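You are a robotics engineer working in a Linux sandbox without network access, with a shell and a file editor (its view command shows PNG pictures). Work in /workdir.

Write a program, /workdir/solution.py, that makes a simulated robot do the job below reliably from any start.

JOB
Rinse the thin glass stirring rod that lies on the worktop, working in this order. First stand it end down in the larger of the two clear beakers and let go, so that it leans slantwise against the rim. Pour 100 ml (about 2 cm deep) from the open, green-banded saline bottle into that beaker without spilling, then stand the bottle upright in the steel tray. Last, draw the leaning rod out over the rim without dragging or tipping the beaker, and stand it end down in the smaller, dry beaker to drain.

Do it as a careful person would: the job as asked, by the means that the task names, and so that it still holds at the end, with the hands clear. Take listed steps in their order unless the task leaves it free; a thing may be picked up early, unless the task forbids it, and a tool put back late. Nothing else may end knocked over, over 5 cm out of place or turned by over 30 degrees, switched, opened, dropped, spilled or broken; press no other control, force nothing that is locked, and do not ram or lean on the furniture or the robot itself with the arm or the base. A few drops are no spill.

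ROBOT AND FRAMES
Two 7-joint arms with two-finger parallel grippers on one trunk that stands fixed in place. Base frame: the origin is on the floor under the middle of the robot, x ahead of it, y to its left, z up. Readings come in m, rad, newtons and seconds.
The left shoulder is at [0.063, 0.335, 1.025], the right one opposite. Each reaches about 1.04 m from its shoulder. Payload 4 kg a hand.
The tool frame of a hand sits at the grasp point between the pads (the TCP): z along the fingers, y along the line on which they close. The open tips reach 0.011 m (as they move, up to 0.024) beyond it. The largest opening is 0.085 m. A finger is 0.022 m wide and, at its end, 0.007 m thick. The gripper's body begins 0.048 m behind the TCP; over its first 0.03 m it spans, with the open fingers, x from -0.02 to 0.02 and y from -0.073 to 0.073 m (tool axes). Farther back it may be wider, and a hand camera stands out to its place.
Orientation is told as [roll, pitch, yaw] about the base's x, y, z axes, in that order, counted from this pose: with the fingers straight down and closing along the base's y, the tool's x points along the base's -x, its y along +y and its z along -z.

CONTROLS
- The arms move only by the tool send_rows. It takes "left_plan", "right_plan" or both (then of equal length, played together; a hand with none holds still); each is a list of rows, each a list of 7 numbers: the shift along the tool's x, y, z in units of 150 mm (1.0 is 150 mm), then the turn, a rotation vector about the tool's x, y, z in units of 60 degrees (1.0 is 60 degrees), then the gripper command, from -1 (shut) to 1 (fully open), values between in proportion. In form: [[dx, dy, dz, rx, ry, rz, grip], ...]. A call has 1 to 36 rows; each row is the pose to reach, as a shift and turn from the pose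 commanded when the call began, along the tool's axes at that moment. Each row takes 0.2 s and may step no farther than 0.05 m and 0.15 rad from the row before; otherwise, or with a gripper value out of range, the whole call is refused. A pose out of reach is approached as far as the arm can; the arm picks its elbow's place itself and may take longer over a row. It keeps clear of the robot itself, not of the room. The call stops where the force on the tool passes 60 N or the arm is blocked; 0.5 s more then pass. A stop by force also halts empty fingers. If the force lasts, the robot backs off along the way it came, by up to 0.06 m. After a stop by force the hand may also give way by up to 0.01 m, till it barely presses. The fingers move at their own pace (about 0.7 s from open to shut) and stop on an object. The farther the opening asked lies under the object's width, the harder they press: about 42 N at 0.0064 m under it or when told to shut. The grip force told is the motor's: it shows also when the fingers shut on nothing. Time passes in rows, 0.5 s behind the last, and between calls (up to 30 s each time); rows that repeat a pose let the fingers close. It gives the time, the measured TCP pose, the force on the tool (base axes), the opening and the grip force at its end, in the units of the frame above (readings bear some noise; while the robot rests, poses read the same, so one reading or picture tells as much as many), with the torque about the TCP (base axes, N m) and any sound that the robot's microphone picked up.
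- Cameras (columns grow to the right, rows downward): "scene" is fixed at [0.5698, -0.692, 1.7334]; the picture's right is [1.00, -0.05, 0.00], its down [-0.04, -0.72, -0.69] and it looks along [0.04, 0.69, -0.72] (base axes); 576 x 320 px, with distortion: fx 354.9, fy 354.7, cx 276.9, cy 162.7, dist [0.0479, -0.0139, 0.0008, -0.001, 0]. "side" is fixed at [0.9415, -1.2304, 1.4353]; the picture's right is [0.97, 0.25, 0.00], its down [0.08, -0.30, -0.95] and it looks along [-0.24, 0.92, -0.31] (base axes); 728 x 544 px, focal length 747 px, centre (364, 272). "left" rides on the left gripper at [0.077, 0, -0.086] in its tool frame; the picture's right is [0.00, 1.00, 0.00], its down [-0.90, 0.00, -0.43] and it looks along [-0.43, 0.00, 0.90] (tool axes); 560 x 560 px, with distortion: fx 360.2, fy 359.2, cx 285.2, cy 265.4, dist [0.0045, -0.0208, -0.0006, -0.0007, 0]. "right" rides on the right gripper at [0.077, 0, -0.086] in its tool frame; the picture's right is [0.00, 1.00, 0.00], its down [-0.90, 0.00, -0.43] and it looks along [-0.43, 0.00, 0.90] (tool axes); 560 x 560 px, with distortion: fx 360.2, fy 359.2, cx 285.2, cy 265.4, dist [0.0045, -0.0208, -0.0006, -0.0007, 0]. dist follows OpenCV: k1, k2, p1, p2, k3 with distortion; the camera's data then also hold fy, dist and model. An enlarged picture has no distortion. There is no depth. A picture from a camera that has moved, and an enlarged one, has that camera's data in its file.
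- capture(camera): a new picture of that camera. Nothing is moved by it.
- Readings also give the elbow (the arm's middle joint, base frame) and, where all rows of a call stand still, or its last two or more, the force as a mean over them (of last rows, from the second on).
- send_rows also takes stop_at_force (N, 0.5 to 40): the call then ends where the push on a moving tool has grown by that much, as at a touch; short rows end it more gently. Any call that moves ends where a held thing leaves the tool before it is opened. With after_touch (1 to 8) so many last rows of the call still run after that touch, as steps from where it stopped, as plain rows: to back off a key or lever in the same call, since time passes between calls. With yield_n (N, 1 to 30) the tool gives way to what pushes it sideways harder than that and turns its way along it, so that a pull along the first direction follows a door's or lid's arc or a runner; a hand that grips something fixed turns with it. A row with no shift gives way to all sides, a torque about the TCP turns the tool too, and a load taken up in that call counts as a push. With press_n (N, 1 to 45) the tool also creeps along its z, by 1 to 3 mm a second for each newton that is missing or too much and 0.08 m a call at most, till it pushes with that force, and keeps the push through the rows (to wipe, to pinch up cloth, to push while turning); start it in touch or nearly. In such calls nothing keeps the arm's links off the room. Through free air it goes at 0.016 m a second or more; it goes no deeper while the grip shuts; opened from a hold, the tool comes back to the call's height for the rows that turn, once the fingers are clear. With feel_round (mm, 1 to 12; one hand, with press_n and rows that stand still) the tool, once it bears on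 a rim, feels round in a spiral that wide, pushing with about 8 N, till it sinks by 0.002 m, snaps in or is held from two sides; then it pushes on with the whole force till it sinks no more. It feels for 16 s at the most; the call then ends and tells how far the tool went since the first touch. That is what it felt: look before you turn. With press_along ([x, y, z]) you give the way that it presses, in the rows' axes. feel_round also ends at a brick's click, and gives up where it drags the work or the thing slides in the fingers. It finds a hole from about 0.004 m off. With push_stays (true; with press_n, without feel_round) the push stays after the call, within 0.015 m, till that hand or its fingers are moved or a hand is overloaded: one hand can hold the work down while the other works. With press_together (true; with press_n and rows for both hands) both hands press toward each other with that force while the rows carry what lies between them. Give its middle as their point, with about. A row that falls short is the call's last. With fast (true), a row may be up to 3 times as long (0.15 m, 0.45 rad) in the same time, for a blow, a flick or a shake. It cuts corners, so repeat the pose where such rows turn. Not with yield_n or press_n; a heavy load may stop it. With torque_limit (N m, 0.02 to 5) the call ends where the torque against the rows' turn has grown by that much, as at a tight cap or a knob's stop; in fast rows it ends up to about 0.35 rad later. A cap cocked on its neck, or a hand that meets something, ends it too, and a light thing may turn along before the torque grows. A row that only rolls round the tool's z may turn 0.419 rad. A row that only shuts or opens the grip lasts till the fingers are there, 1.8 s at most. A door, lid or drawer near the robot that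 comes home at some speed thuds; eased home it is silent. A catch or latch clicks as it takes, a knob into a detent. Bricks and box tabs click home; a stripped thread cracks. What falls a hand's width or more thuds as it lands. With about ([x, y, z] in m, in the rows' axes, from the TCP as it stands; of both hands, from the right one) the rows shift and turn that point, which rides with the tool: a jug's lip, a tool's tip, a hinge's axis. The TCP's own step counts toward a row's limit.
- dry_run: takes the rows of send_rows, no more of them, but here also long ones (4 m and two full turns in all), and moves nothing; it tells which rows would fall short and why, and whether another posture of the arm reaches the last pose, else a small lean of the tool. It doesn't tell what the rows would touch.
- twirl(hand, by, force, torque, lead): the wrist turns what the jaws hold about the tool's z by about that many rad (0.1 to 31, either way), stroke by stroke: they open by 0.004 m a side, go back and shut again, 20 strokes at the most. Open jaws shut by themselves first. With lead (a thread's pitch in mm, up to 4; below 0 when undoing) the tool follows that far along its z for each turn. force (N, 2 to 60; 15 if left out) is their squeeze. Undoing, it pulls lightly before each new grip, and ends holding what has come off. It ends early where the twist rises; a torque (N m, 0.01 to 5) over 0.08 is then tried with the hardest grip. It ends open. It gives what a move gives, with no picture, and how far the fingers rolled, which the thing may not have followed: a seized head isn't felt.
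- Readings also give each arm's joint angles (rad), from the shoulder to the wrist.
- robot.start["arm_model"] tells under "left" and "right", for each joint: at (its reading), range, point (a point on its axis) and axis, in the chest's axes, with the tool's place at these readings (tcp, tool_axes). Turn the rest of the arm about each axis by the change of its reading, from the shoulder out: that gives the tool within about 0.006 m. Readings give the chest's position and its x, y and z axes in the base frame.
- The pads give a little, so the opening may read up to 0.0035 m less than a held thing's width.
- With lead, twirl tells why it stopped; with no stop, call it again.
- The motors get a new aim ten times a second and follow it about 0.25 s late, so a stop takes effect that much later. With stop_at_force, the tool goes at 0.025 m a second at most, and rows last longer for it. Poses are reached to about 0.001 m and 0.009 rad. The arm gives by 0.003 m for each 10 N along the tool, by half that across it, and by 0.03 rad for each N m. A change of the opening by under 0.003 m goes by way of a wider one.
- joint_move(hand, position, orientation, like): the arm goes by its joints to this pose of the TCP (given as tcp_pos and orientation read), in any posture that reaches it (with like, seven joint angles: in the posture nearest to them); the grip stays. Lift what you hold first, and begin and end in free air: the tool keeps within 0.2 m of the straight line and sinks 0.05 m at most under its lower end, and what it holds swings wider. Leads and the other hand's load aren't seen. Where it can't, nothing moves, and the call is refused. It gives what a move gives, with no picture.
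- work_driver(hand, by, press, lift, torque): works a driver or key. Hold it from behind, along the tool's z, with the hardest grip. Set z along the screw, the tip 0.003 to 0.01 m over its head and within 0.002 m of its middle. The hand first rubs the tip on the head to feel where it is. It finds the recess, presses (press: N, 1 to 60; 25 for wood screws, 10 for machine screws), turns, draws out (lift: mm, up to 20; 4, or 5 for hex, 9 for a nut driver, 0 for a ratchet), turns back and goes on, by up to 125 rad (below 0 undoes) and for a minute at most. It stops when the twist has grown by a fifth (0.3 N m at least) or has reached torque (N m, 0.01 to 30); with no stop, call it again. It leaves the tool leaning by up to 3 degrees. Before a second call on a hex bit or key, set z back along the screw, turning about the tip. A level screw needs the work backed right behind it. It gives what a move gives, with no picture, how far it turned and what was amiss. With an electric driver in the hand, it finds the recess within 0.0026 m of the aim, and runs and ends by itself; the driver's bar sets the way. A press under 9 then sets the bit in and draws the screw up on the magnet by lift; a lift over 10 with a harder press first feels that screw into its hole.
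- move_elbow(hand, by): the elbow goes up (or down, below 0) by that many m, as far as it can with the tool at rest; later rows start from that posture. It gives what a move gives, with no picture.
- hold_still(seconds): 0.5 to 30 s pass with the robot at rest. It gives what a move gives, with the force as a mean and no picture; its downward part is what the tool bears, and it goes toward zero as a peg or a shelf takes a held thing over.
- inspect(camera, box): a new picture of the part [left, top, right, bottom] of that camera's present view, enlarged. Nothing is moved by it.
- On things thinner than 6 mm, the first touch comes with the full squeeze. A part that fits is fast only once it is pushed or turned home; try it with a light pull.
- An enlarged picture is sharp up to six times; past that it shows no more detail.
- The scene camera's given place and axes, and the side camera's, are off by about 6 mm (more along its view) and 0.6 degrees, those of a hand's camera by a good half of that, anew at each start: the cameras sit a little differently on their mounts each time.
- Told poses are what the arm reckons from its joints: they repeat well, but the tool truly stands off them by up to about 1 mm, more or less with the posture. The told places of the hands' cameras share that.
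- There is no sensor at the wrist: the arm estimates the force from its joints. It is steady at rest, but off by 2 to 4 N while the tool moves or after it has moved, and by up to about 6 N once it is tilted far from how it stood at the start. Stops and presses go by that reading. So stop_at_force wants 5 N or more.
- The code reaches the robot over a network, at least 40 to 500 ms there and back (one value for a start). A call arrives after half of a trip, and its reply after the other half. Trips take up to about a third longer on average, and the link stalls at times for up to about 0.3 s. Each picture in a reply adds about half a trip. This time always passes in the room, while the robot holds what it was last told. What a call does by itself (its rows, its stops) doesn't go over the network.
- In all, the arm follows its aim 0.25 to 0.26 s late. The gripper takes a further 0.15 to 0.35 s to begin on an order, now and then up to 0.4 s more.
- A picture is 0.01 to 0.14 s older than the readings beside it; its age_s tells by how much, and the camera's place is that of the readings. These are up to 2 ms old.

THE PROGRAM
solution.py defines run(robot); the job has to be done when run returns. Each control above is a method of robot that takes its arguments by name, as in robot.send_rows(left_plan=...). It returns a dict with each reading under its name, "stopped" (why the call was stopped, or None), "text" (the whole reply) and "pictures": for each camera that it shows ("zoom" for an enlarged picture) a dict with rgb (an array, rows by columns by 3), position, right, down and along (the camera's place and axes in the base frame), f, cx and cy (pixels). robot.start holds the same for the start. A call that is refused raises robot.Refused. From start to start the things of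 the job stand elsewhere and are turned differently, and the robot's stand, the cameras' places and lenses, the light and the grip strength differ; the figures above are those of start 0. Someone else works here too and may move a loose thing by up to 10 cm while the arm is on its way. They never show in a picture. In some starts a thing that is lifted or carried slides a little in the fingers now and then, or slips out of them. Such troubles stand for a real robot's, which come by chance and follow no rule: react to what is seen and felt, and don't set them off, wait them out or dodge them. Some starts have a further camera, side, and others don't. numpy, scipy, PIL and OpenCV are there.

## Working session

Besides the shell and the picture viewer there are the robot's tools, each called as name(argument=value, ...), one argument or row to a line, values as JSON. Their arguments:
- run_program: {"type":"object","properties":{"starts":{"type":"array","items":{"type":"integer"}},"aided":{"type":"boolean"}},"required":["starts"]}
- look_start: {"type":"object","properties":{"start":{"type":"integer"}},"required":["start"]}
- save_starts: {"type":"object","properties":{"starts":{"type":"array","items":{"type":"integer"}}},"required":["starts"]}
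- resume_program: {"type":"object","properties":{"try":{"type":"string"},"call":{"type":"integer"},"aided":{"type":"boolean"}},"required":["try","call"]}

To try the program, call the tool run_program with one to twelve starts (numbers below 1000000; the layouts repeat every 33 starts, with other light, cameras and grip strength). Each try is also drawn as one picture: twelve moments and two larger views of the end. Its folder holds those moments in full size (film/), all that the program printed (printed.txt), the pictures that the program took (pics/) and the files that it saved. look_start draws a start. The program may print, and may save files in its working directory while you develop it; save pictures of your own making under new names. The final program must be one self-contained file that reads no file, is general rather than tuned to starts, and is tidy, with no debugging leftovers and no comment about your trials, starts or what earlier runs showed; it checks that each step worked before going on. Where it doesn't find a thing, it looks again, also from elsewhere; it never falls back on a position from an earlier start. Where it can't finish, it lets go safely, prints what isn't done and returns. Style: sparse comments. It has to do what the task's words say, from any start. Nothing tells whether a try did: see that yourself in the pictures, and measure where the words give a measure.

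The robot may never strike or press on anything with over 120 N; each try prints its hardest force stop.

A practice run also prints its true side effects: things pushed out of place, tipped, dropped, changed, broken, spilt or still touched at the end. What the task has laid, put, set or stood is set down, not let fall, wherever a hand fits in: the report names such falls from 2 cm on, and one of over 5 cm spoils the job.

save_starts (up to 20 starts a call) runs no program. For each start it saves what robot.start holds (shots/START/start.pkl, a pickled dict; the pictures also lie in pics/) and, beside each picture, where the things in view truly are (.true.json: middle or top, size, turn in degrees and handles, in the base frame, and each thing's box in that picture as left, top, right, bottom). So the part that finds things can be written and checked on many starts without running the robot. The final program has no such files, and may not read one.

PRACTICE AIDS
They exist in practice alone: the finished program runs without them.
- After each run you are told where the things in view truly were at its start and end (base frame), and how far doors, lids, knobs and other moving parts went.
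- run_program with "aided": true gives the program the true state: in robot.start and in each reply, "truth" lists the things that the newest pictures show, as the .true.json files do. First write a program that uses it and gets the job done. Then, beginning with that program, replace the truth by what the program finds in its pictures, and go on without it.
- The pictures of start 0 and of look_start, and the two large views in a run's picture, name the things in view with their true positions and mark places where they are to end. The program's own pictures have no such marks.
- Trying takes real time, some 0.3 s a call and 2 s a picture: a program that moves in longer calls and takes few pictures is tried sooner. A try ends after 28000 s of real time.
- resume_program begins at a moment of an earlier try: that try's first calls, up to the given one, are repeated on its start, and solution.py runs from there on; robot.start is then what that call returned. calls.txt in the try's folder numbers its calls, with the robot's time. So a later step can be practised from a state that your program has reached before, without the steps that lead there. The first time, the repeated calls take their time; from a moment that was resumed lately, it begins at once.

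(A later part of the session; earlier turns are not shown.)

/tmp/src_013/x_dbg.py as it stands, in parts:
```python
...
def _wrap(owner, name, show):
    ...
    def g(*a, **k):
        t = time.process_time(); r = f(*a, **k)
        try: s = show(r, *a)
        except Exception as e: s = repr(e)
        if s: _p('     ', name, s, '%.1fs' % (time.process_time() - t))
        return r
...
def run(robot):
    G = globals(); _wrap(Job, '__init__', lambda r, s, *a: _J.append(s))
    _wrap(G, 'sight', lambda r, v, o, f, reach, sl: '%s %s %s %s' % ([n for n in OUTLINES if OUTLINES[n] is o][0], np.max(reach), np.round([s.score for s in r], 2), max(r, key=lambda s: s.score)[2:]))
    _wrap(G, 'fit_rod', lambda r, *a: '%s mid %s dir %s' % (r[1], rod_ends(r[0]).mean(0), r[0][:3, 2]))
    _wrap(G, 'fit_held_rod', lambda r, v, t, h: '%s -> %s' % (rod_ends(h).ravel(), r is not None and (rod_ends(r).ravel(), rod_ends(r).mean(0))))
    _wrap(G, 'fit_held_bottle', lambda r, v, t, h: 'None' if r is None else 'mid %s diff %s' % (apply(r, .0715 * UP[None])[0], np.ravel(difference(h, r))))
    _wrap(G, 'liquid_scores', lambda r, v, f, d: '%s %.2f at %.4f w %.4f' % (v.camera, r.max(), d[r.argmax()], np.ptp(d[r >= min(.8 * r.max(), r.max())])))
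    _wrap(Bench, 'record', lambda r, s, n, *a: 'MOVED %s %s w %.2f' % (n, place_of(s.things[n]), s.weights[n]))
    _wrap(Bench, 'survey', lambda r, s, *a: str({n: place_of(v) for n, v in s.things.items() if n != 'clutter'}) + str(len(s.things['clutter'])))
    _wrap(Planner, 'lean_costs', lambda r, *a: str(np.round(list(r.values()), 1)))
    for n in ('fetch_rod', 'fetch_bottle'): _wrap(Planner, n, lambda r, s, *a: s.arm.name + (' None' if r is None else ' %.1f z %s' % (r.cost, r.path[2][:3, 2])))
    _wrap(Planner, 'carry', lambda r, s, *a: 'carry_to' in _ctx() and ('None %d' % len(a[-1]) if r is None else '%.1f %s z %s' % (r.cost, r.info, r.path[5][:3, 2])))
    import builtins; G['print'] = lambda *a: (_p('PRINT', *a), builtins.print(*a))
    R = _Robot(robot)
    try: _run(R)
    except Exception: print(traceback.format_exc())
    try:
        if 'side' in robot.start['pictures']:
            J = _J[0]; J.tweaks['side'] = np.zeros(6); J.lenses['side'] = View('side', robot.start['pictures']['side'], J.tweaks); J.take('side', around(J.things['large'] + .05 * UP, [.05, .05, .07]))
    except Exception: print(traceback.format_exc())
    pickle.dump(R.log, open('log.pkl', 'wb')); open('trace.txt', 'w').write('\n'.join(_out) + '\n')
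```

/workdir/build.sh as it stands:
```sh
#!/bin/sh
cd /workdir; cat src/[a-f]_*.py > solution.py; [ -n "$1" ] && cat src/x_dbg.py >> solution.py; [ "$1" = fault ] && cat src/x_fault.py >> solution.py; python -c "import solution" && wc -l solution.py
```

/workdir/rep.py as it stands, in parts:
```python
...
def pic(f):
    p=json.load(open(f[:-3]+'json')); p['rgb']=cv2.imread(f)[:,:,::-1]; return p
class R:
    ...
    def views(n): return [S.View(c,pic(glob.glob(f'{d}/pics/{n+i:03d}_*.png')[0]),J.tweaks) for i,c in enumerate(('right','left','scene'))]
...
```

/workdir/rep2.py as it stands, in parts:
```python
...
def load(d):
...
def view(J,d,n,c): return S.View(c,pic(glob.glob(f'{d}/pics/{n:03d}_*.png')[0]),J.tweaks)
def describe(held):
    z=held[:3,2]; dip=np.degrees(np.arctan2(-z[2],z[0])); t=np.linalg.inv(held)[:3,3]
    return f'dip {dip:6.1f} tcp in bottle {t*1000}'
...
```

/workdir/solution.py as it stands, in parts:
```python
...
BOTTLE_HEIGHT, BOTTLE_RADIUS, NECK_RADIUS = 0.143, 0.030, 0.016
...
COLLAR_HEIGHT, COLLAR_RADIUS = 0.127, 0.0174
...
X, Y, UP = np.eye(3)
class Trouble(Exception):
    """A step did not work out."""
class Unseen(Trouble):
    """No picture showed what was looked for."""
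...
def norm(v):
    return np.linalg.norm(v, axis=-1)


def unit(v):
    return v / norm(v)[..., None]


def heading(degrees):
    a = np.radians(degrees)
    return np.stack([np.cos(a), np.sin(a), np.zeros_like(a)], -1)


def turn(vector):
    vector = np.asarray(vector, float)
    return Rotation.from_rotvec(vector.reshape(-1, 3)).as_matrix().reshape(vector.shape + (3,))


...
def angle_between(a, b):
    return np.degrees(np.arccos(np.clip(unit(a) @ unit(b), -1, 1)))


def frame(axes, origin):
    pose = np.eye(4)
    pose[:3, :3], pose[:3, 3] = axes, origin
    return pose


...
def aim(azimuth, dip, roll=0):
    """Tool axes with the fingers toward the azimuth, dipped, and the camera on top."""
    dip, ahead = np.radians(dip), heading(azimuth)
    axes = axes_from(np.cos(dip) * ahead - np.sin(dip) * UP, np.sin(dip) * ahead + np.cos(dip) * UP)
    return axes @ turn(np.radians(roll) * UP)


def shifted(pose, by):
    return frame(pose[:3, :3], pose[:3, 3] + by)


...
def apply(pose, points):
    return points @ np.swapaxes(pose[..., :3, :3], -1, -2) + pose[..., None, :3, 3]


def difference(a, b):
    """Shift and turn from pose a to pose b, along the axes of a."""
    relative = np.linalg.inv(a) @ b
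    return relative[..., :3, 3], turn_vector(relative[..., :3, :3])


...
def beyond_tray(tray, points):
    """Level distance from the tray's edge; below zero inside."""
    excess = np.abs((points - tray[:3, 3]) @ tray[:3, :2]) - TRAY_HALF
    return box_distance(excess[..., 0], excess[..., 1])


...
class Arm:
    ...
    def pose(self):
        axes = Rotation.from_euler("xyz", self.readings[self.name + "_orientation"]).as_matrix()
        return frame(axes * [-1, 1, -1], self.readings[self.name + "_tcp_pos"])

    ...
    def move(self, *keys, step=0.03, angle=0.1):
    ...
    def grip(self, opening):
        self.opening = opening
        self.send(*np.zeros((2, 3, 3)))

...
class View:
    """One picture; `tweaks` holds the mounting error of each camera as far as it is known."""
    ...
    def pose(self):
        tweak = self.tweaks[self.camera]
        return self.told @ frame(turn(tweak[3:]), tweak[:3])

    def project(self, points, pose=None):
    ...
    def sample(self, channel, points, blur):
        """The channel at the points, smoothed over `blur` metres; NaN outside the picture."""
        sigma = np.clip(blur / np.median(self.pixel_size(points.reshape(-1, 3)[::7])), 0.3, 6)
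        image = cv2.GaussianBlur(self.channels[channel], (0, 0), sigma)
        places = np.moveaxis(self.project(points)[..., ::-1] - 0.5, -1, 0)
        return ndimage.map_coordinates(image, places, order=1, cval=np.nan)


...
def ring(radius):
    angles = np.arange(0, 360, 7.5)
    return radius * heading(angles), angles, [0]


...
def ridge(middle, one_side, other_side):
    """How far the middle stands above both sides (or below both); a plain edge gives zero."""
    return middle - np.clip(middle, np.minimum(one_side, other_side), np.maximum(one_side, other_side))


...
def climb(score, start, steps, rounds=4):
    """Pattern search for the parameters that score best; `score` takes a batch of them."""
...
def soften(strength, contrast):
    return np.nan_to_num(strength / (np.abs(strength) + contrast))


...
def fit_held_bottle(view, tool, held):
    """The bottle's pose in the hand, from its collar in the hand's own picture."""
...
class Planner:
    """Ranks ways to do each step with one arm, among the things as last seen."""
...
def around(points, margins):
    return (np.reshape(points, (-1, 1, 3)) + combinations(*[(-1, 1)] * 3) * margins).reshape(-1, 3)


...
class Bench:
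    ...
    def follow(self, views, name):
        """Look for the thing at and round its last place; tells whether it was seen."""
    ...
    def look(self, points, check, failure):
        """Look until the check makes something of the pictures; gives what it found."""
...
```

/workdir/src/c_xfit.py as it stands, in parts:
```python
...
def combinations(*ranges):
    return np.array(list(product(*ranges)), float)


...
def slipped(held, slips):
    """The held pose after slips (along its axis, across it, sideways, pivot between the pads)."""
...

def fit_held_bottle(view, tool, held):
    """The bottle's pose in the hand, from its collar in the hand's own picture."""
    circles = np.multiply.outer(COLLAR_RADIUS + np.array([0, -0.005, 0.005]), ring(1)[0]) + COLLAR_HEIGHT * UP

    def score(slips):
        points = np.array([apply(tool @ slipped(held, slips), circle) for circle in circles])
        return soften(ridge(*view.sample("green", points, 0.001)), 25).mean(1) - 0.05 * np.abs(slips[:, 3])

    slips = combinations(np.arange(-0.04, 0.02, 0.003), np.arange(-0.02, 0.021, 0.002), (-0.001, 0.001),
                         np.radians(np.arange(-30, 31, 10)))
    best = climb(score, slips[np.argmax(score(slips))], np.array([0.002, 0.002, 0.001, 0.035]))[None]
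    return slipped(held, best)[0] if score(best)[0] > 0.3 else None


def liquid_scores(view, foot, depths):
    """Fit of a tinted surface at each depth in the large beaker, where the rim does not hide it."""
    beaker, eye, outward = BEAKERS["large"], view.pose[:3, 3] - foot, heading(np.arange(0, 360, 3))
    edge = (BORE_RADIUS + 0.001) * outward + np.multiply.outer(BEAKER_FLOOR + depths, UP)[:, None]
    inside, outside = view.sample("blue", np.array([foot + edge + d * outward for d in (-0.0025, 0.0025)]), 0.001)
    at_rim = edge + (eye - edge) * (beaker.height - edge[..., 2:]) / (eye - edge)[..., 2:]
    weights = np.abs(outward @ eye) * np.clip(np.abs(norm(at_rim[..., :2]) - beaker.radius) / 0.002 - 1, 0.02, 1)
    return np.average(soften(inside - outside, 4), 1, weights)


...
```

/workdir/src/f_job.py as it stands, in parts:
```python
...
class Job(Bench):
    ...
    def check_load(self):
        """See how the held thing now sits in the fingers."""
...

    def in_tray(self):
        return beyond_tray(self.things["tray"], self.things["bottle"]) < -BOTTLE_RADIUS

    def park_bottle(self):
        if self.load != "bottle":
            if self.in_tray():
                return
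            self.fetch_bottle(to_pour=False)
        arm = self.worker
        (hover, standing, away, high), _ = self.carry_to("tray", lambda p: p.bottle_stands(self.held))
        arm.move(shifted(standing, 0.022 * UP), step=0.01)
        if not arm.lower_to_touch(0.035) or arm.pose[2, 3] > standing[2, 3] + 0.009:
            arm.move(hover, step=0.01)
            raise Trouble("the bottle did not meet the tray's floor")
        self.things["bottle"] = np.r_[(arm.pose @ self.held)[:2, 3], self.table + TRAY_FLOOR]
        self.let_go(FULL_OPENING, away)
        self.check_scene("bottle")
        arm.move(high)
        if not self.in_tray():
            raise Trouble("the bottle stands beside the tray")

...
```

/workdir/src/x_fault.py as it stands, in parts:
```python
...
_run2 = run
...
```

```bash
cd /workdir && cat > hb.py <<'E'
import glob,cv2,json,pickle,sys,numpy as np
import solution as S
from rep import pic
from rep2 import describe
MOUNT=S.frame(np.array([[0,-.9025,-.4307],[1,0,0],[0,-.4307,.9025]]),[.0767,0,-.0857])
Z={c:np.zeros(6) for c in ('left','right','scene')}
def collect():
    out={}
    for d in sorted(glob.glob('runs/0[12]*')):
        fs=[]
        for f in sorted(glob.glob(d+'/pics/*_right.png')+glob.glob(d+'/pics/*_left.png')):
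            im=cv2.imread(f).astype(float); g=im[...,1]-(im[...,0]+im[...,2])/2
            if (g>35).sum()>4000: fs.append(f)
        out[d]=fs
    pickle.dump(out,open('hb.pkl','wb'))
if __name__=='__main__':
    collect()
    out=pickle.load(open('hb.pkl','rb'))
    res={}
    for d,fs in out.items():
        held=np.linalg.inv(S.frame(S.aim(0,20),S.BOTTLE_GRIP_HEIGHT*S.UP)); seq=[]; last=None
        for f in fs:
            im=cv2.imread(f).astype(float); g=(im[...,1]-(im[...,0]+im[...,2])/2)>30
            if last is not None and (g&last).sum()/min(g.sum(),last.sum())>.9: continue
            last=g
            v=S.View('left',pic(f),Z); tool=v.told@np.linalg.inv(MOUNT)
            h=S.fit_held_bottle(v,tool,held)
            if h is None: seq.append(f.split('/')[-1][:3]+':None'); continue
            held=h; z=held[:3,2]; t=np.linalg.inv(held)[:3,3]*1000
            seq.append('%s:%.0f°/%.0f/%.0f'%(f.split('/')[-1][:3],np.degrees(np.arctan2(-z[2],z[0])),t[0],t[2]))
        print(d[5:],len(fs),' '.join(seq))
E
time python hb.py > hb.txt; awk 'NF>3' hb.txt | cut -c1-220; awk 'NF==3{print $3}' hb.txt | cut -d: -f2 | sort -n | tr '\n' ' '
```

```text
010_start66 13 076:18°/2/70 131:18°/2/70
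010_start70 11 077:18°/-1/71 118:18°/0/71
010_start72 13 131:18°/0/68 168:18°/0/68
010_start73 11 084:18°/2/75 096:18°/2/74 113:18°/4/74 118:18°/4/74
010_start74 15 079:18°/-1/70 086:19°/-2/71 091:19°/0/71 108:25°/-2/74 128:25°/2/77
010_start78 9 077:18°/-3/74 083:18°/-2/74 117:19°/-3/74
011_start79 10 076:18°/-3/71 082:18°/-3/71 102:18°/-3/71 131:18°/-4/72 142:17°/-2/71 147:17°/-3/71
011_start80 13 077:19°/0/68 089:20°/-0/69 118:20°/-1/69
011_start81 19 077:27°/3/71 083:27°/4/72 090:28°/3/73 146:28°/3/72 150:28°/4/73
011_start83 13 076:18°/-0/80 089:18°/0/80 117:18°/-0/80
011_start84 19 077:18°/1/66 090:18°/0/66 127:22°/-0/67 146:22°/-1/68 150:22°/1/68
011_start87 16 078:18°/-8/75 090:19°/-8/74 132:17°/-6/74
012_start90 16 076:18°/2/71 089:18°/3/70 131:18°/2/71
012_start91 15 076:18°/4/67 088:18°/4/67 116:19°/3/67 121:20°/3/68
012_start92 16 079:27°/4/66 091:27°/4/67 133:27°/4/66 138:28°/8/71
012_start93 4 078:18°/-7/75 139:20°/-2/81
012_start95 16 076:19°/-2/78 088:18°/-1/77 131:18°/-1/78
012_start96 13 077:18°/-2/69 090:18°/-2/70 114:19°/0/69 118:20°/-1/70 123:22°/3/78
012_start98 13 078:13°/7/68 090:17°/-0/70 123:18°/-2/70
013_start3036 16 077:25°/-9/75 089:18°/2/70 131:18°/1/71
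013_start4051 16 076:18°/-3/73 088:18°/-3/73 130:18°/-3/73
013_start5062 15 077:18°/-2/74 090:18°/-0/73 118:18°/-0/73 123:19°/1/74
013_start7084 13 077:10°/13/70 122:18°/2/73
013_start9106 16 077:18°/-5/77 090:21°/-3/77 101:21°/-4/77 133:21°/-4/78
014_start100 16 155:18°/2/69 167:18°/2/69 195:18°/2/69 206:18°/2/69
014_start101 16 077:18°/4/65 100:18°/5/65
014_start102 16 078:17°/2/70 090:17°/2/70 137:18°/1/71
014_start103 16 078:18°/-5/79 090:18°/-4/78 132:18°/-4/78 137:19°/-3/79
014_start105 13 151:17°/2/70 194:17°/2/70
014_start106 13 081:18°/6/75 093:18°/5/75 121:18°/5/75
014_start107 13 088:15°/7/69 093:17°/2/71 116:18°/1/71 127:18°/1/71
014_start108 17 077:18°/5/70 092:18°/5/70 135:18°/5/70
014_start109 17 106:19°/0/71 161:19°/4/71
014_start110 16 078:18°/2/75 083:18°/3/75 090:20°/4/76 114:22°/5/76 128:28°/3/77 138:28°/5/80
014_start99 16 100:18°/2/68 112:18°/3/68 154:18°/3/68
015_start113 17 078:18°/5/84 090:18°/5/83 133:18°/5/83
015_start114 15 098:30°/-4/72 125:19°/-4/71 137:19°/-4/71 164:18°/-3/71
015_start115 14 076:19°/-1/75 082:18°/1/74 088:18°/1/74 131:17°/1/74
015_start122 6 086:17°/2/97 093:17°/2/98
015_start128 16 071:18°/-2/74 083:18°/-1/73 125:18°/-2/73
015_start129 16 089:18°/2/71 101:18°/2/71 111:18°/1/71 143:18°/1/71 147:18°/2/71
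016_start112 16 092:18°/-7/75 104:18°/-7/75 114:18°/-5/75 146:19°/-6/76
016_start113 18 077:18°/6/85 102:20°/2/65
016_start122 13 086:18°/0/67 092:18°/1/67 098:21°/2/69 109:25°/1/71 131:26°/5/79
016_start132 18 106:19°/-1/75 132:19°/-0/74 137:18°/-0/74
016_start134 19 076:18°/-2/70 156:18°/-2/69
017_start203 16 077:18°/-1/70 089:18°/-0/70 099:20°/-1/71 136:22°/-0/74
017_start206 16 085:8°/-5/73 091:8°/-5/73 147:6°/-0/71
017_start209 16 077:19°/4/69 083:18°/6/69
017_start215 16 077:18°/2/73 089:18°/2/72 132:17°/4/72
017_start218 13 077:17°/2/74 083:17°/0/75 090:18°/-0/75 118:18°/0/75
017_start221 15 077:19°/2/69 103:18°/2/69
017_start224 16 079:26°/-0/73 084:31°/-6/75 091:27°/-2/74 133:27°/-2/74
017_start227 16 078:25°/6/75 137:26°/4/75
018_start20001 19 077:17°/-0/73 090:18°/-1/73 128:18°/-0/72 132:18°/-1/73
018_start20002 17 069:None 076:18°/2/71 089:18°/3/70 131:18°/3/70
018_start20005 19 078:18°/2/69 091:19°/1/69
018_start20006 22 078:18°/1/70 084:19°/1/70 093:19°/1/70 118:19°/1/70
018_start20008 16 077:18°/2/69 090:19°/4/71 137:21°/4/74
018_start20009 6 077:18°/-5/78 131:18°/-3/78 136:18°/-3/78
018_start20010 16 077:17°/1/70 089:17°/1/70 131:17°/1/70
019_start20011 8 078:18°/-2/73 133:18°/-2/73 138:18°/-2/73
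019_start20012 3 148:19°/-7/76 153:20°/-3/80
019_start20013 16 078:28°/-1/74 129:28°/-1/74 133:30°/-3/75
019_start20014 16 076:18°/-0/75 082:18°/-1/75 136:18°/-1/75
019_start20015 16 116:18°/-2/74 128:18°/-2/74 156:18°/-3/74
019_start20016 19 076:18°/-5/70 082:19°/-6/70 113:19°/-4/69
019_start20018 14 079:17°/-4/72 090:17°/-3/71 101:18°/-3/71 133:17°/-4/72
019_start20019 29 077:19°/-2/95 102:21°/-7/74 108:18°/-2/72 151:19°/-1/72
019_start20020 8 077:18°/-3/75 083:17°/-2/74
019_start20021 9 078:18°/-5/72 083:18°/-4/73 121:20°/-2/74
020_start20006 25 078:19°/0/70 083:19°/-0/71 093:18°/1/70 132:19°/0/70
020_start20015 16 078:18°/-3/73 091:18°/-3/72 115:21°/-2/73 119:22°/-0/75
020_start20019 16 078:17°/-2/73 083:18°/-2/73
021_start330 16 105:19°/-9/76 117:19°/-9/76 158:18°/-8/75
021_start331 6 104:8°/-2/70 128:8°/1/70
021_start332 10 119:17°/-6/75 165:17°/-6/74
021_start333 16 107:18°/2/70 119:18°/1/70 160:18°/0/70
021_start334 17 077:18°/1/73 083:18°/1/73 135:18°/1/72
021_start335 13 077:18°/3/71 083:18°/5/71 123:18°/5/71
021_start337 13 104:18°/-5/72 116:19°/-4/73 139:24°/-5/76 143:24°/-6/76 148:24°/-3/81
022_start342 9 105:18°/-9/75 131:18°/-6/73 137:18°/-7/74 184:19°/-5/74 188:21°/-3/79
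022_start344 17 104:18°/1/70 109:18°/2/71 166:19°/2/72
022_start348 3 106:18°/-3/83 112:18°/-3/83
022_start351 13 105:18°/1/69 117:18°/1/69 144:18°/1/69
022_start354 13 105:18°/-1/71 117:18°/-1/70 144:17°/-1/70
022_start357 16 104:17°/2/68 161:18°/2/68
022_start360 16 105:18°/-2/72 117:18°/-2/72 158:18°/-3/73
023_start364 8 091:12°/-13/69 097:11°/-11/70 163:16°/4/81
023_start369 7 105:18°/-7/70 110:18°/-7/70 162:18°/-8/70
024_start20022 16 077:18°/2/69 089:18°/2/69 114:21°/3/70 132:21°/3/70 137:21°/4/72
024_start20023 16 077:18°/1/69 089:19°/0/69 132:19°/0/69
024_start20024 16 078:18°/2/76 090:18°/2/76 133:16°/5/74
024_start20025 7 079:19°/-7/76 151:19°/-3/77
024_start20026 25 077:24°/-1/74 103:19°/6/72 131:19°/6/72
024_start20027 16 106:18°/1/71 112:21°/2/75 118:23°/5/78 128:32°/5/81 142:32°/7/81
024_start20028 16 076:18°/-1/72 089:18°/-1/71 131:19°/-2/72
024_start20029 23 103:19°/3/98 128:8°/17/70 176:21°/4/69 206:24°/5/72 211:29°/3/78
024_start20030 19 077:17°/-1/74 083:22°/-2/82 101:24°/0/81 115:27°/-2/81 146:26°/-4/83
8°/-1/73 9°/-6/76 13°/-5/72 17°/-0/74 17°/1/76 18°/-0/72 18°/-0/73 18°/-1/70 18°/-1/72 18°/-2/72 18°/-2/73 18°/-3/73 18°/-4/73 18°/-4/76 18°/-4/76 18°/-5/73 18°/-5/76 18°/1/70 18°/1/73 18°/2/70 18°/3/72 18°/3/74 18°/4/70 18°/5/73 18°/6/69 18°/7/69 18°/8/65 19°/-2/75 19°/-3/76 19°/3/61 19°/4/74 20°/-7/75 24°/-7/75 26°/4/74 27°/-5/78 28°/-1/70 28°/-2/73 
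real	3m2.820s
user	2m49.601s
sys	0m8.698s
```

```bash
cd /workdir && python - <<'E'
import cv2,numpy as np,glob
fs=['024_start20027/pics/161','024_start20027/pics/178','024_start20027/pics/183','024_start20029/pics/211','014_start110/pics/138','024_start20023/pics/132']
ims=[cv2.imread(glob.glob('runs/'+f+'*.png')[0]) for f in fs]
cv2.imwrite('v/a.png',np.vstack([np.hstack(ims[:3]),np.hstack(ims[3:])]))
E
```

```text
(no output)
```

View /workdir/v/a.png

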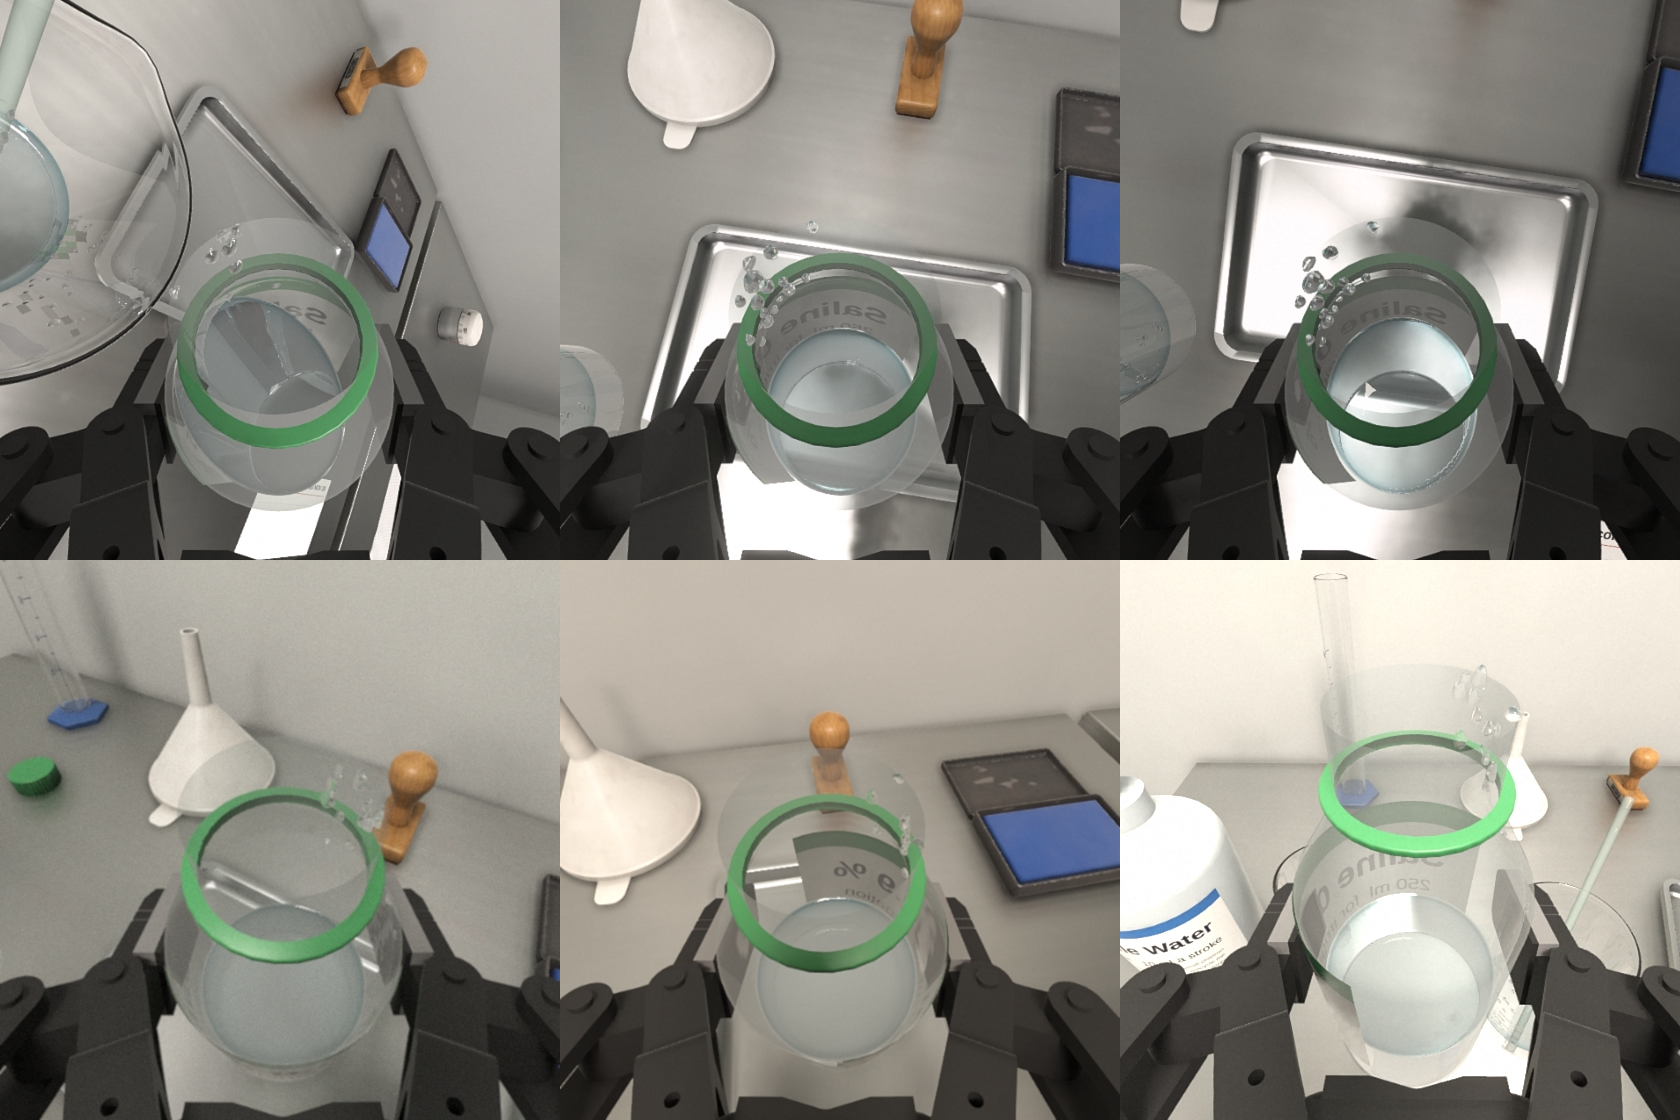

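```bash
cd /workdir && cat > nb.py <<'E'
import glob,cv2,numpy as np,pickle,os
import solution as S
from solution import *
from rep2 import load,view,describe
def collar_scores(view,poses):
    circles = np.multiply.outer(COLLAR_RADIUS + np.array([0, -0.005, 0.005]), ring(1)[0]) + COLLAR_HEIGHT * UP
    points = np.array([apply(poses, circle) for circle in circles])
    return soften(ridge(*view.sample("green", points, 0.001)), 25).mean(1)
def about_collar(pose,x):
    collar=apply(pose,COLLAR_HEIGHT*UP[None])[0]
    poses=np.tile(pose,(len(x),1,1))
    poses[:,:3,:3]=turn(x[:,3:4]*Y)@pose[:3,:3]
    poses[:,:3,3]=collar+x[:,:3]-COLLAR_HEIGHT*poses[:,:3,2]
    return poses
def draw(im,v,pose,col):
    for z,r in ((0,.03),(.098,.03),(.127,.0174),(.143,.016)):
        u=v.project(apply(pose,r*heading(np.arange(0,360,10))+z*UP))
        for p in u: cv2.circle(im,tuple(int(x) for x in p),1,col,-1)
if __name__=='__main__':
    d='runs/024_start20027'
    J=load(d); ims=[]
    held=np.linalg.inv(S.frame(S.aim(0,18),S.BOTTLE_GRIP_HEIGHT*S.UP))
    for n in (106,112,121,134,148,161,183):
        v=view(J,d,n,'right'); tool=v.told@np.linalg.inv(J.mounts['right'])
        held=S.fit_held_bottle(v,tool,held); print(n,describe(held))
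        z=held[:3,2]; dip0=np.degrees(np.arctan2(-z[2],z[0])); row=[]; P={}
        for dip in range(10,80,5):
            piv=np.radians(dip-dip0)
            f=lambda x:collar_scores(v,tool@about_collar(held,np.c_[x,np.full(len(x),piv)]))
            b=climb(f,np.zeros(3),.002); h=about_collar(held,np.r_[b,piv][None])[0]; P[dip]=h
            row.append('%d:%.3f/%.0f'%(dip,f(b[None])[0],np.linalg.inv(h)[0,3]*1000))
        print('  ',' '.join(row))
    for dip in (30,35,40):
        col=[]
        for k,c in ((183,'right'),(185,'left')):
            im=cv2.imread(glob.glob(f'{d}/pics/{k:03d}_*.png')[0]); draw(im,view(J,d,k,c),tool@P[dip],(0,0,255)); col.append(cv2.resize(im,(560,560)))
        ims.append(np.vstack(col))
    cv2.imwrite('v/a.png',np.hstack(ims))
E
python nb.py
```

```text
106 dip   17.2 tcp in bottle [ 2.    -1.125 69.   ]
   10:0.428/13 15:0.511/6 20:0.521/-2 25:0.491/-9 30:0.426/-15 35:0.376/-20 40:0.345/-24 45:0.325/-29 50:0.322/-33 55:0.323/-37 60:0.324/-41 65:0.327/-45 70:0.331/-48 75:0.336/-51
112 dip   20.5 tcp in bottle [ 1.5 -1.  73. ]
   10:0.419/15 15:0.525/8 20:0.564/2 25:0.558/-4 30:0.535/-10 35:0.489/-14 40:0.428/-19 45:0.402/-23 50:0.385/-27 55:0.374/-31 60:0.371/-34 65:0.371/-37 70:0.374/-40 75:0.381/-42
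121 dip   23.8 tcp in bottle [ 3.25  -0.875 76.75 ]
   10:0.387/17 15:0.450/13 20:0.497/7 25:0.508/2 30:0.504/-3 35:0.491/-8 40:0.474/-12 45:0.457/-16 50:0.443/-19 55:0.432/-22 60:0.429/-25 65:0.434/-28 70:0.446/-30 75:0.463/-33
134 dip   30.3 tcp in bottle [ 4.75  -0.875 79.25 ]
   10:0.391/22 15:0.418/19 20:0.478/14 25:0.506/9 30:0.516/5 35:0.519/1 40:0.519/-3 45:0.516/-7 50:0.515/-11 55:0.516/-14 60:0.518/-17 65:0.523/-20 70:0.527/-24 75:0.530/-27
148 dip   30.5 tcp in bottle [ 6.5   -0.875 79.75 ]
   10:0.371/24 15:0.388/20 20:0.421/16 25:0.437/11 30:0.449/7 35:0.454/3 40:0.456/-1 45:0.456/-5 50:0.459/-8 55:0.464/-12 60:0.471/-15 65:0.480/-18 70:0.488/-22 75:0.494/-25
161 dip   30.8 tcp in bottle [ 6.25  -0.875 80.   ]
   10:0.377/24 15:0.401/20 20:0.426/16 25:0.444/11 30:0.455/7 35:0.460/3 40:0.462/-1 45:0.463/-5 50:0.466/-8 55:0.470/-12 60:0.478/-15 65:0.488/-18 70:0.496/-22 75:0.502/-25
183 dip   38.5 tcp in bottle [-0.25  -1.125 81.   ]
   10:0.294/24 15:0.306/20 20:0.330/16 25:0.355/11 30:0.366/7 35:0.371/2 40:0.372/-1 45:0.372/-5 50:0.373/-9 55:0.375/-12 60:0.379/-15 65:0.384/-19 70:0.388/-22 75:0.389/-26
```

View /workdir/v/a.png

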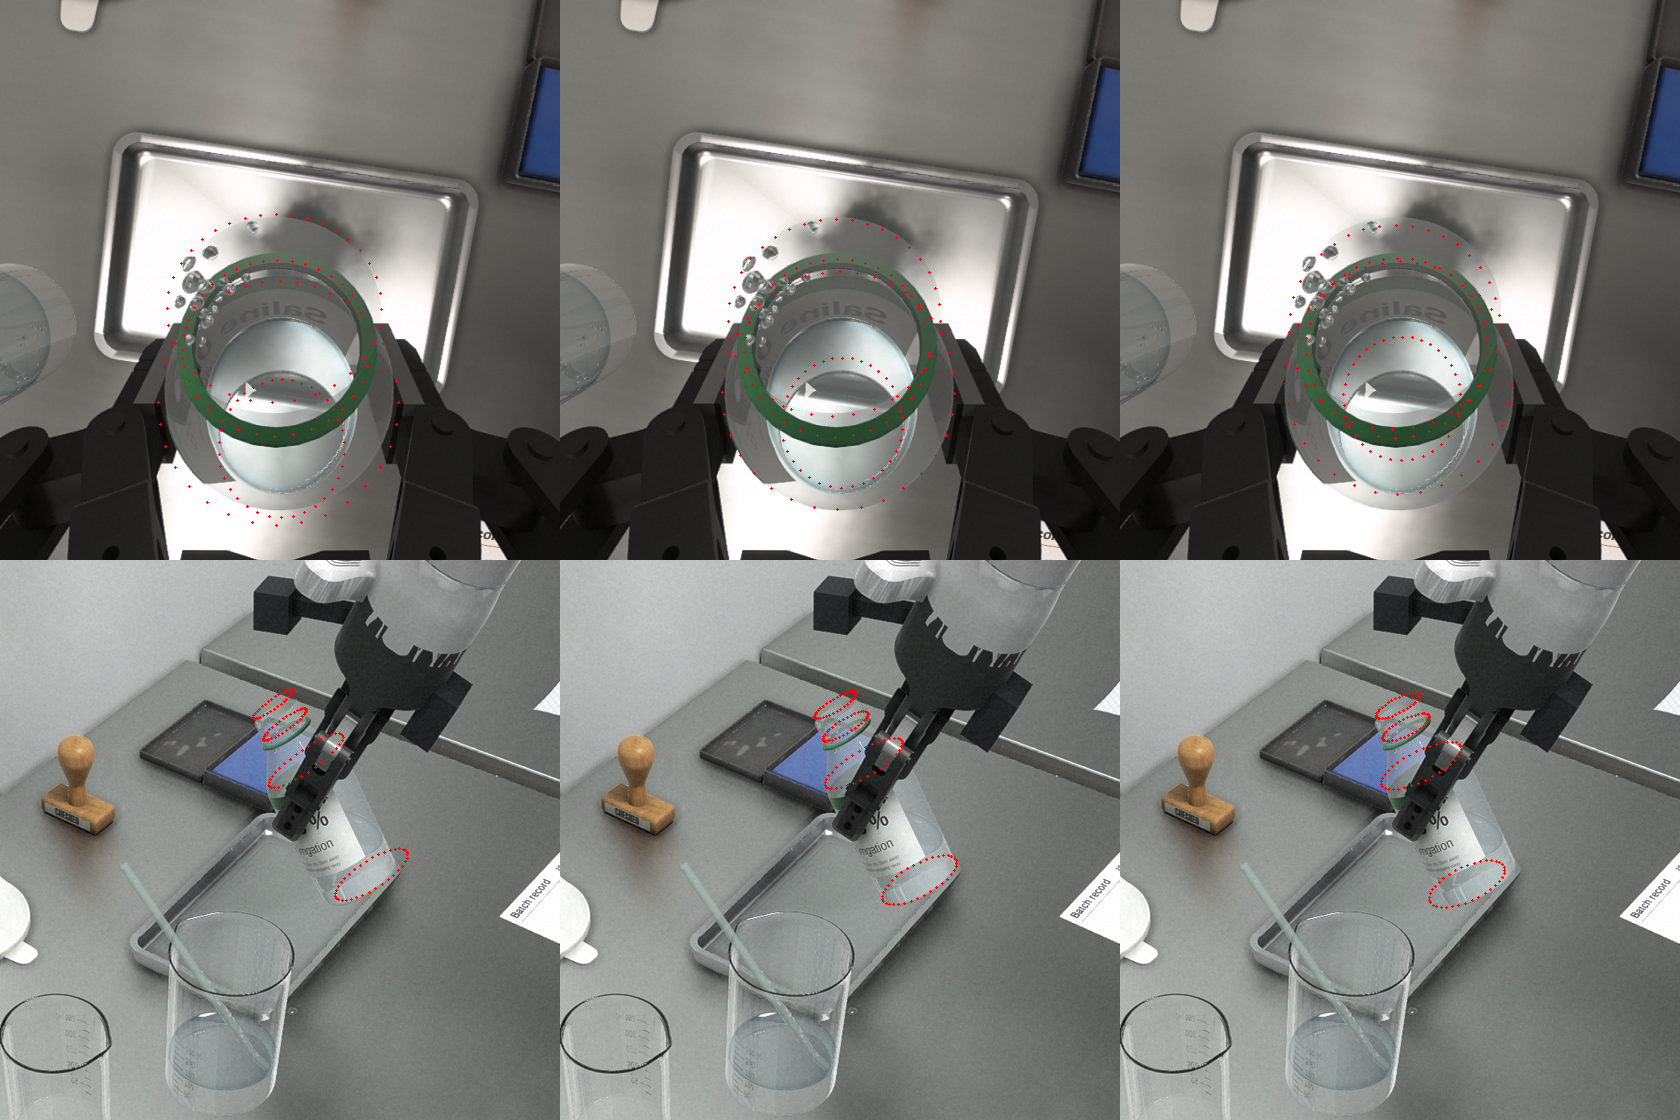

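```bash
cd /workdir && python - <<'E'
import pickle,numpy as np,glob,re,collections
import solution as S
from rep import pic
from hb import MOUNT,Z
import json
out=pickle.load(open('hb.pkl','rb')); txt={l.split()[0]:l.split()[2:] for l in open('hb.txt')}
C=collections.Counter()
for d,fs in out.items():
    seq=[s for s in txt[d[5:]] if 'None' not in s]
    if not seq: continue
    dips=[float(s.split(':')[1].split('°')[0]) for s in seq]
    dip=min((8,18,28,38),key=lambda x:abs(x-np.median(dips[:3])))
    held=np.linalg.inv(S.frame(S.aim(0,dip),.072*S.UP)); off=None
    for f in fs:
        p=json.load(open(f[:-3]+'json')); told=S.frame(np.transpose([p[k] for k in ('right','down','along')]),p['position'])
        B=told@np.linalg.inv(MOUNT)@held
        if B[2,2]<.7:
            off=np.degrees(np.arctan2(-B[2,1],-B[2,0])); break
    if off is None: continue
    C[int(round(abs(off)/15)*15)]+=1
    ml=re.findall(r'beaker: (\d+) ml',open(d+'/printed.txt').read())
    if np.ptp(dips)>=3 or abs(off)>97: print(d[5:],'off %.0f'%off,' '.join(seq),ml)
print(C)
E
```

```text
010_start74 off -60 079:18°/-1/70 086:19°/-2/71 091:19°/0/71 108:25°/-2/74 128:25°/2/77 ['40', '92', '110']
011_start84 off -60 077:18°/1/66 090:18°/0/66 127:22°/-0/67 146:22°/-1/68 150:22°/1/68 ['56', '90', '91', '103']
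012_start96 off -60 077:18°/-2/69 090:18°/-2/70 114:19°/0/69 118:20°/-1/70 123:22°/3/78 ['44', '104']
012_start98 off -60 078:13°/7/68 090:17°/-0/70 123:18°/-2/70 ['44', '94']
013_start3036 off -60 077:25°/-9/75 089:18°/2/70 131:18°/1/71 ['57', '88', '100']
013_start7084 off -61 077:10°/13/70 122:18°/2/73 ['58', '95']
013_start9106 off -60 077:18°/-5/77 090:21°/-3/77 101:21°/-4/77 133:21°/-4/78 ['54', '82', '111']
014_start107 off -60 088:15°/7/69 093:17°/2/71 116:18°/1/71 127:18°/1/71 ['48', '97']
014_start110 off -60 078:18°/2/75 083:18°/3/75 090:20°/4/76 114:22°/5/76 128:28°/3/77 138:28°/5/80 ['71', '89', '95']
015_start114 off 61 098:30°/-4/72 125:19°/-4/71 137:19°/-4/71 164:18°/-3/71 ['48', '100']
016_start122 off -60 086:18°/0/67 092:18°/1/67 098:21°/2/69 109:25°/1/71 131:26°/5/79 ['28', '110']
017_start203 off -61 077:18°/-1/70 089:18°/-0/70 099:20°/-1/71 136:22°/-0/74 ['52', '86', '96']
017_start224 off -46 079:26°/-0/73 084:31°/-6/75 091:27°/-2/74 133:27°/-2/74 ['61', '89', '99']
018_start20008 off -60 077:18°/2/69 090:19°/4/71 137:21°/4/74 ['57', '91', '95']
019_start20019 off 61 077:19°/-2/95 102:21°/-7/74 108:18°/-2/72 151:19°/-1/72 ['49', '89', '97']
020_start20015 off -60 078:18°/-3/73 091:18°/-3/72 115:21°/-2/73 119:22°/-0/75 ['49', '96']
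021_start337 off -60 104:18°/-5/72 116:19°/-4/73 139:24°/-5/76 143:24°/-6/76 148:24°/-3/81 ['50', '94']
024_start20022 off -60 077:18°/2/69 089:18°/2/69 114:21°/3/70 132:21°/3/70 137:21°/4/72 ['60', '67', '96']
024_start20026 off -60 077:24°/-1/74 103:19°/6/72 131:19°/6/72 ['67', '89', '96']
024_start20027 off 59 106:18°/1/71 112:21°/2/75 118:23°/5/78 128:32°/5/81 142:32°/7/81 ['11', '73', '87', '107']
024_start20029 off -60 103:19°/3/98 128:8°/17/70 176:21°/4/69 206:24°/5/72 211:29°/3/78 ['49', '91', '92', '93', '94']
024_start20030 off 59 077:17°/-1/74 083:22°/-2/82 101:24°/0/81 115:27°/-2/81 146:26°/-4/83 ['64', '69', '87', '95']
Counter({60: 104, 75: 5, 45: 4})
```

```bash
cd /workdir && cp -r src src_bak_024 && python - <<'E'
import re
p='src/c_xfit.py'; s=open(p).read()
a=s.index('def fit_held_bottle'); b=s.index('def liquid_scores')
new='''def collar_scores(view, bottles):
    circles = np.multiply.outer(COLLAR_RADIUS + np.array([0, -0.005, 0.005]), ring(1)[0]) + COLLAR_HEIGHT * UP
    points = np.array([apply(bottles, circle) for circle in circles])
    return soften(ridge(*view.sample("green", points, 0.001)), 25).mean(1)


def fit_held_bottle(view, tool, held):
    """The bottle's pose in the hand. A collar seen face-on hides its tilt, so the axis is kept near the pads."""
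    def score(slips):
        poses = slipped(held, slips)
        return collar_scores(view, tool @ poses) - 400 * norm(np.cross(poses[:, :3, 3], poses[:, :3, 2])) ** 2

    slips = combinations(np.arange(-0.04, 0.02, 0.003), np.arange(-0.012, 0.013, 0.006), (-0.001, 0.001),
                         np.radians(np.arange(-36, 37, 2)))
    best = climb(score, slips[np.argmax(score(slips))], np.array([0.002, 0.002, 0.001, 0.035]))[None]
    return slipped(held, best)[0] if score(best)[0] > 0.25 else None


def bottle_lean(views, foot):
    """Degrees by which the standing bottle leans, from its collar in all views."""
    def score(x):
        poses = np.tile(np.eye(4), (len(x), 1, 1))
        poses[:, :3, :3] = turn(x[:, 3:] @ [X, Y])
        poses[:, :3, 3] = foot + x[:, :3] + COLLAR_HEIGHT * (UP - poses[:, :3, 2])
        return sum(collar_scores(view, poses) for view in views)

    best = climb(score, np.zeros(5), np.array([0.003, 0.003, 0.003, 0.1, 0.1]))
    return np.degrees(norm(best[3:])) if score(best[None])[0] > 0.4 else None


'''
open(p,'w').write(s[:a]+new+s[b:])
E
./build.sh && cat > tlean.py <<'E'
import glob,pickle,numpy as np,sys,os,time
import solution as S
from rep2 import load,view,describe
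np.set_printoptions(precision=3,suppress=True,linewidth=200)
d='runs/024_start20027'; J=load(d)
held=np.linalg.inv(S.frame(S.aim(0,18),S.BOTTLE_GRIP_HEIGHT*S.UP))
for n in (106,112,121,134,148,161,178,183):
    v=view(J,d,n,'right'); tool=v.told@np.linalg.inv(J.mounts['right']); t=time.time()
    held=S.fit_held_bottle(v,tool,held); print(n,describe(held),'%.2fs'%(time.time()-t))
J.things['bottle']=np.array([.808,-.25,J.table+.003])
for n in (193,199):
    vs=[view(J,d,n+i,c) for i,c in enumerate(('right','left','scene'))]
    J.follow(vs,'bottle'); print(J.things['bottle'],S.bottle_lean(vs,J.things['bottle']),S.bottle_lean(vs[1:],J.things['bottle']))
res=[]
for f in sorted(glob.glob('runs/01[4-9]*/log.pkl')+glob.glob('runs/02*/log.pkl')):
    L=pickle.load(open(f,'rb')); idx=[i for i,e in enumerate(L) if e[0]=='park_bottle']
    if not idx or idx[-1]+1>=len(L): continue
    idx=idx[:3]; vs=[S.View(L[i][1],L[i][2],L[i][6]) for i in idx]; foot=L[idx[-1]+1][5]['bottle']
    a,b=S.bottle_lean(vs,foot),S.bottle_lean(vs[1:],foot)
    res.append('%s:%s/%s'%(f.split('/')[1][9:],a and round(a,1),b and round(b,1)))
print(' '.join(res))
E
python tlean.py
```

```text
1513 solution.py
106 dip   18.0 tcp in bottle [ 0.75  -1.125 69.5  ] 0.27s
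112 dip   21.0 tcp in bottle [ 0.75 -1.   73.25] 0.20s
121 dip   25.7 tcp in bottle [ 1.    -0.875 77.5  ] 0.19s
134 dip   35.3 tcp in bottle [ 0.5   -0.875 80.25 ] 0.20s
148 dip   39.0 tcp in bottle [-0.25  -0.875 81.   ] 0.19s
161 dip   39.0 tcp in bottle [-0.25  -0.875 81.   ] 0.19s
178 dip   39.0 tcp in bottle [-0.5   -1.125 81.   ] 0.21s
183 dip   39.3 tcp in bottle [-0.75 -1.   81.  ] 0.19s
[ 0.812 -0.254  0.872] 25.783100780887047 26.499298024800577
[ 0.812 -0.254  0.872] 27.224917285707026 27.215495268714104
100:0.7/1.0 101:4.8/0.7 102:6.1/1.4 103:4.2/0.7 104:0.7/0.0 105:1.0/0.7 106:0.7/0.7 107:3.0/0.7 108:0.0/0.7 109:1.6/1.6 110:2.1/1.0 99:0.0/0.7 111:0.7/0.0 113:0.7/0.0 114:2.6/0.7 128:2.3/1.4 129:1.6/0.0 112:1.6/1.0 113:1.0/0.7 122:1.0/0.7 132:0.0/0.0 133:0.7/0.7 134:0.7/0.0 200:0.7/0.7 203:0.7/0.7 206:0.7/0.7 209:1.0/0.0 212:2.6/0.0 215:2.1/0.7 218:0.7/0.0 221:1.4/0.7 224:0.7/0.0 227:0.7/1.0 230:2.9/1.0 232:1.6/0.7 20006:0.7/1.0 20012:0.7/0.7 20015:1.0/1.0 20019:1.6/0.0 330:1.0/0.7 331:0.0/0.7 332:1.4/1.0 333:2.9/0.7 334:3.0/0.7 335:0.0/0.0 336:1.4/0.7 337:1.0/1.0 340:1.0/0.7 339:1.0/0.0 342:0.7/0.7 344:0.0/0.7 347:1.0/1.0 348:0.7/0.7 351:3.9/0.0 354:0.7/0.7 357:3.0/0.7 360:1.0/1.6 364:1.0/1.0 368:0.0/0.0 369:0.7/0.0 371:0.7/1.0 382:0.7/0.0
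```

```bash
cd /workdir && python - <<'E'
p='src/f_job.py'; s=open(p).read()
s=s.replace('''    def in_tray(self):
        return beyond_tray(self.things["tray"], self.things["bottle"]) < -BOTTLE_RADIUS
''','''    def upright_in_tray(self):
        foot = self.things["bottle"]
        if beyond_tray(self.things["tray"], foot) > -BOTTLE_RADIUS:
            return False
        points = around(foot + COLLAR_HEIGHT * UP, 0.07)
        return self.look(points, lambda views: bottle_lean(views, foot), "the bottle was not seen") < 9
''')
s=s.replace("            if self.in_tray():\n","            if self.upright_in_tray():\n")
s=s.replace('''        if not self.in_tray():
            raise Trouble("the bottle stands beside the tray")''','''        if not self.upright_in_tray():
            raise Trouble("the bottle is not upright inside the tray")''')
open(p,'w').write(s)
p='src/x_dbg.py'; s=open(p).read()
s=s.replace("    _wrap(G, 'liquid_scores'","    _wrap(G, 'bottle_lean', lambda r, *a: str(r))\n    _wrap(G, 'liquid_scores'")
s=s.replace("""'mid %s diff %s' % (apply(r, .0715 * UP[None])[0], np.ravel(difference(h, r)))""","""'mid %s diff %s tilt %.1f' % (apply(r, .0715 * UP[None])[0], np.ravel(difference(h, r)), angle_between((t @ r)[:3, 2], UP))""")
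open(p,'w').write(s)
p='src/x_fault.py'; s=open(p).read()
a=s.index('    F = {6:')
s=s[:a]+'''    F = {29: 'lean', 5: 'lean', 19: 'leanback', 1: 'dip38', 8: 'dip48', 31: 'dip38', 12: 'across'}[lay]; print('HARNESS', F)
    bs = Planner.bottle_stands
    pb = Job.park_bottle
    def pb2(self):
        if F.startswith('lean') and not S['done']:
            S['done'] = True
            self.held = slipped(self.held, np.array([[0, 0, 0, 0.]]))[0]
            c = apply(self.held, COLLAR_HEIGHT * UP[None])[0]; R = turn(np.radians(27 if F == 'lean' else -16) * Y) @ self.held[:3, :3]
            self.held = frame(R, c - COLLAR_HEIGHT * R[:, 2]); self.check_load = lambda: None
            try: return pb(self)
            finally: del self.check_load
        return pb(self)
    Job.park_bottle = pb2
    tu = Job.take_up
    def tu2(self, name, pose, plan):
        if name == 'bottle' and F in ('dip38', 'dip48', 'across') and not S['done']:
            S['done'] = True; a = self.worker; g = a.pose; dip = np.degrees(np.arcsin(-g[2, 2]))
            if F == 'across': g2 = shifted(g, -0.01 * unit(g[:3, 2] * [1, 1, 0]))
            else: g2 = shifted(g @ frame(turn(-np.radians(int(F[3:]) - dip) * Y), 0), 0.01 * UP)
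            a.move(shifted(g, g2[:3, 3] - g[:3, 3]), g2); a.grip(.048); a.move(shifted(g2, .04 * UP), shifted(g, .05 * UP))
            self.load, self.held, self.weights[name] = name, np.linalg.inv(g) @ pose, 0
            self.way_back = np.array([shifted(g, .03 * UP), g]), self.held
            self.check_load(); raise Unseen('harness')
        tu(self, name, pose, plan)
    Job.take_up = tu2
    _run2(robot)
'''
open(p,'w').write(s)
E
./build.sh fault; grep -n "in_tray" solution.py; python -c "print([396+l for l in (29,5,19,1,8,31,12)], 396%33)"
```

```text
1619 solution.py
1425:    def upright_in_tray(self):
1434:            if self.upright_in_tray():
1447:        if not self.upright_in_tray():
[425, 401, 415, 397, 404, 427, 408] 0
```

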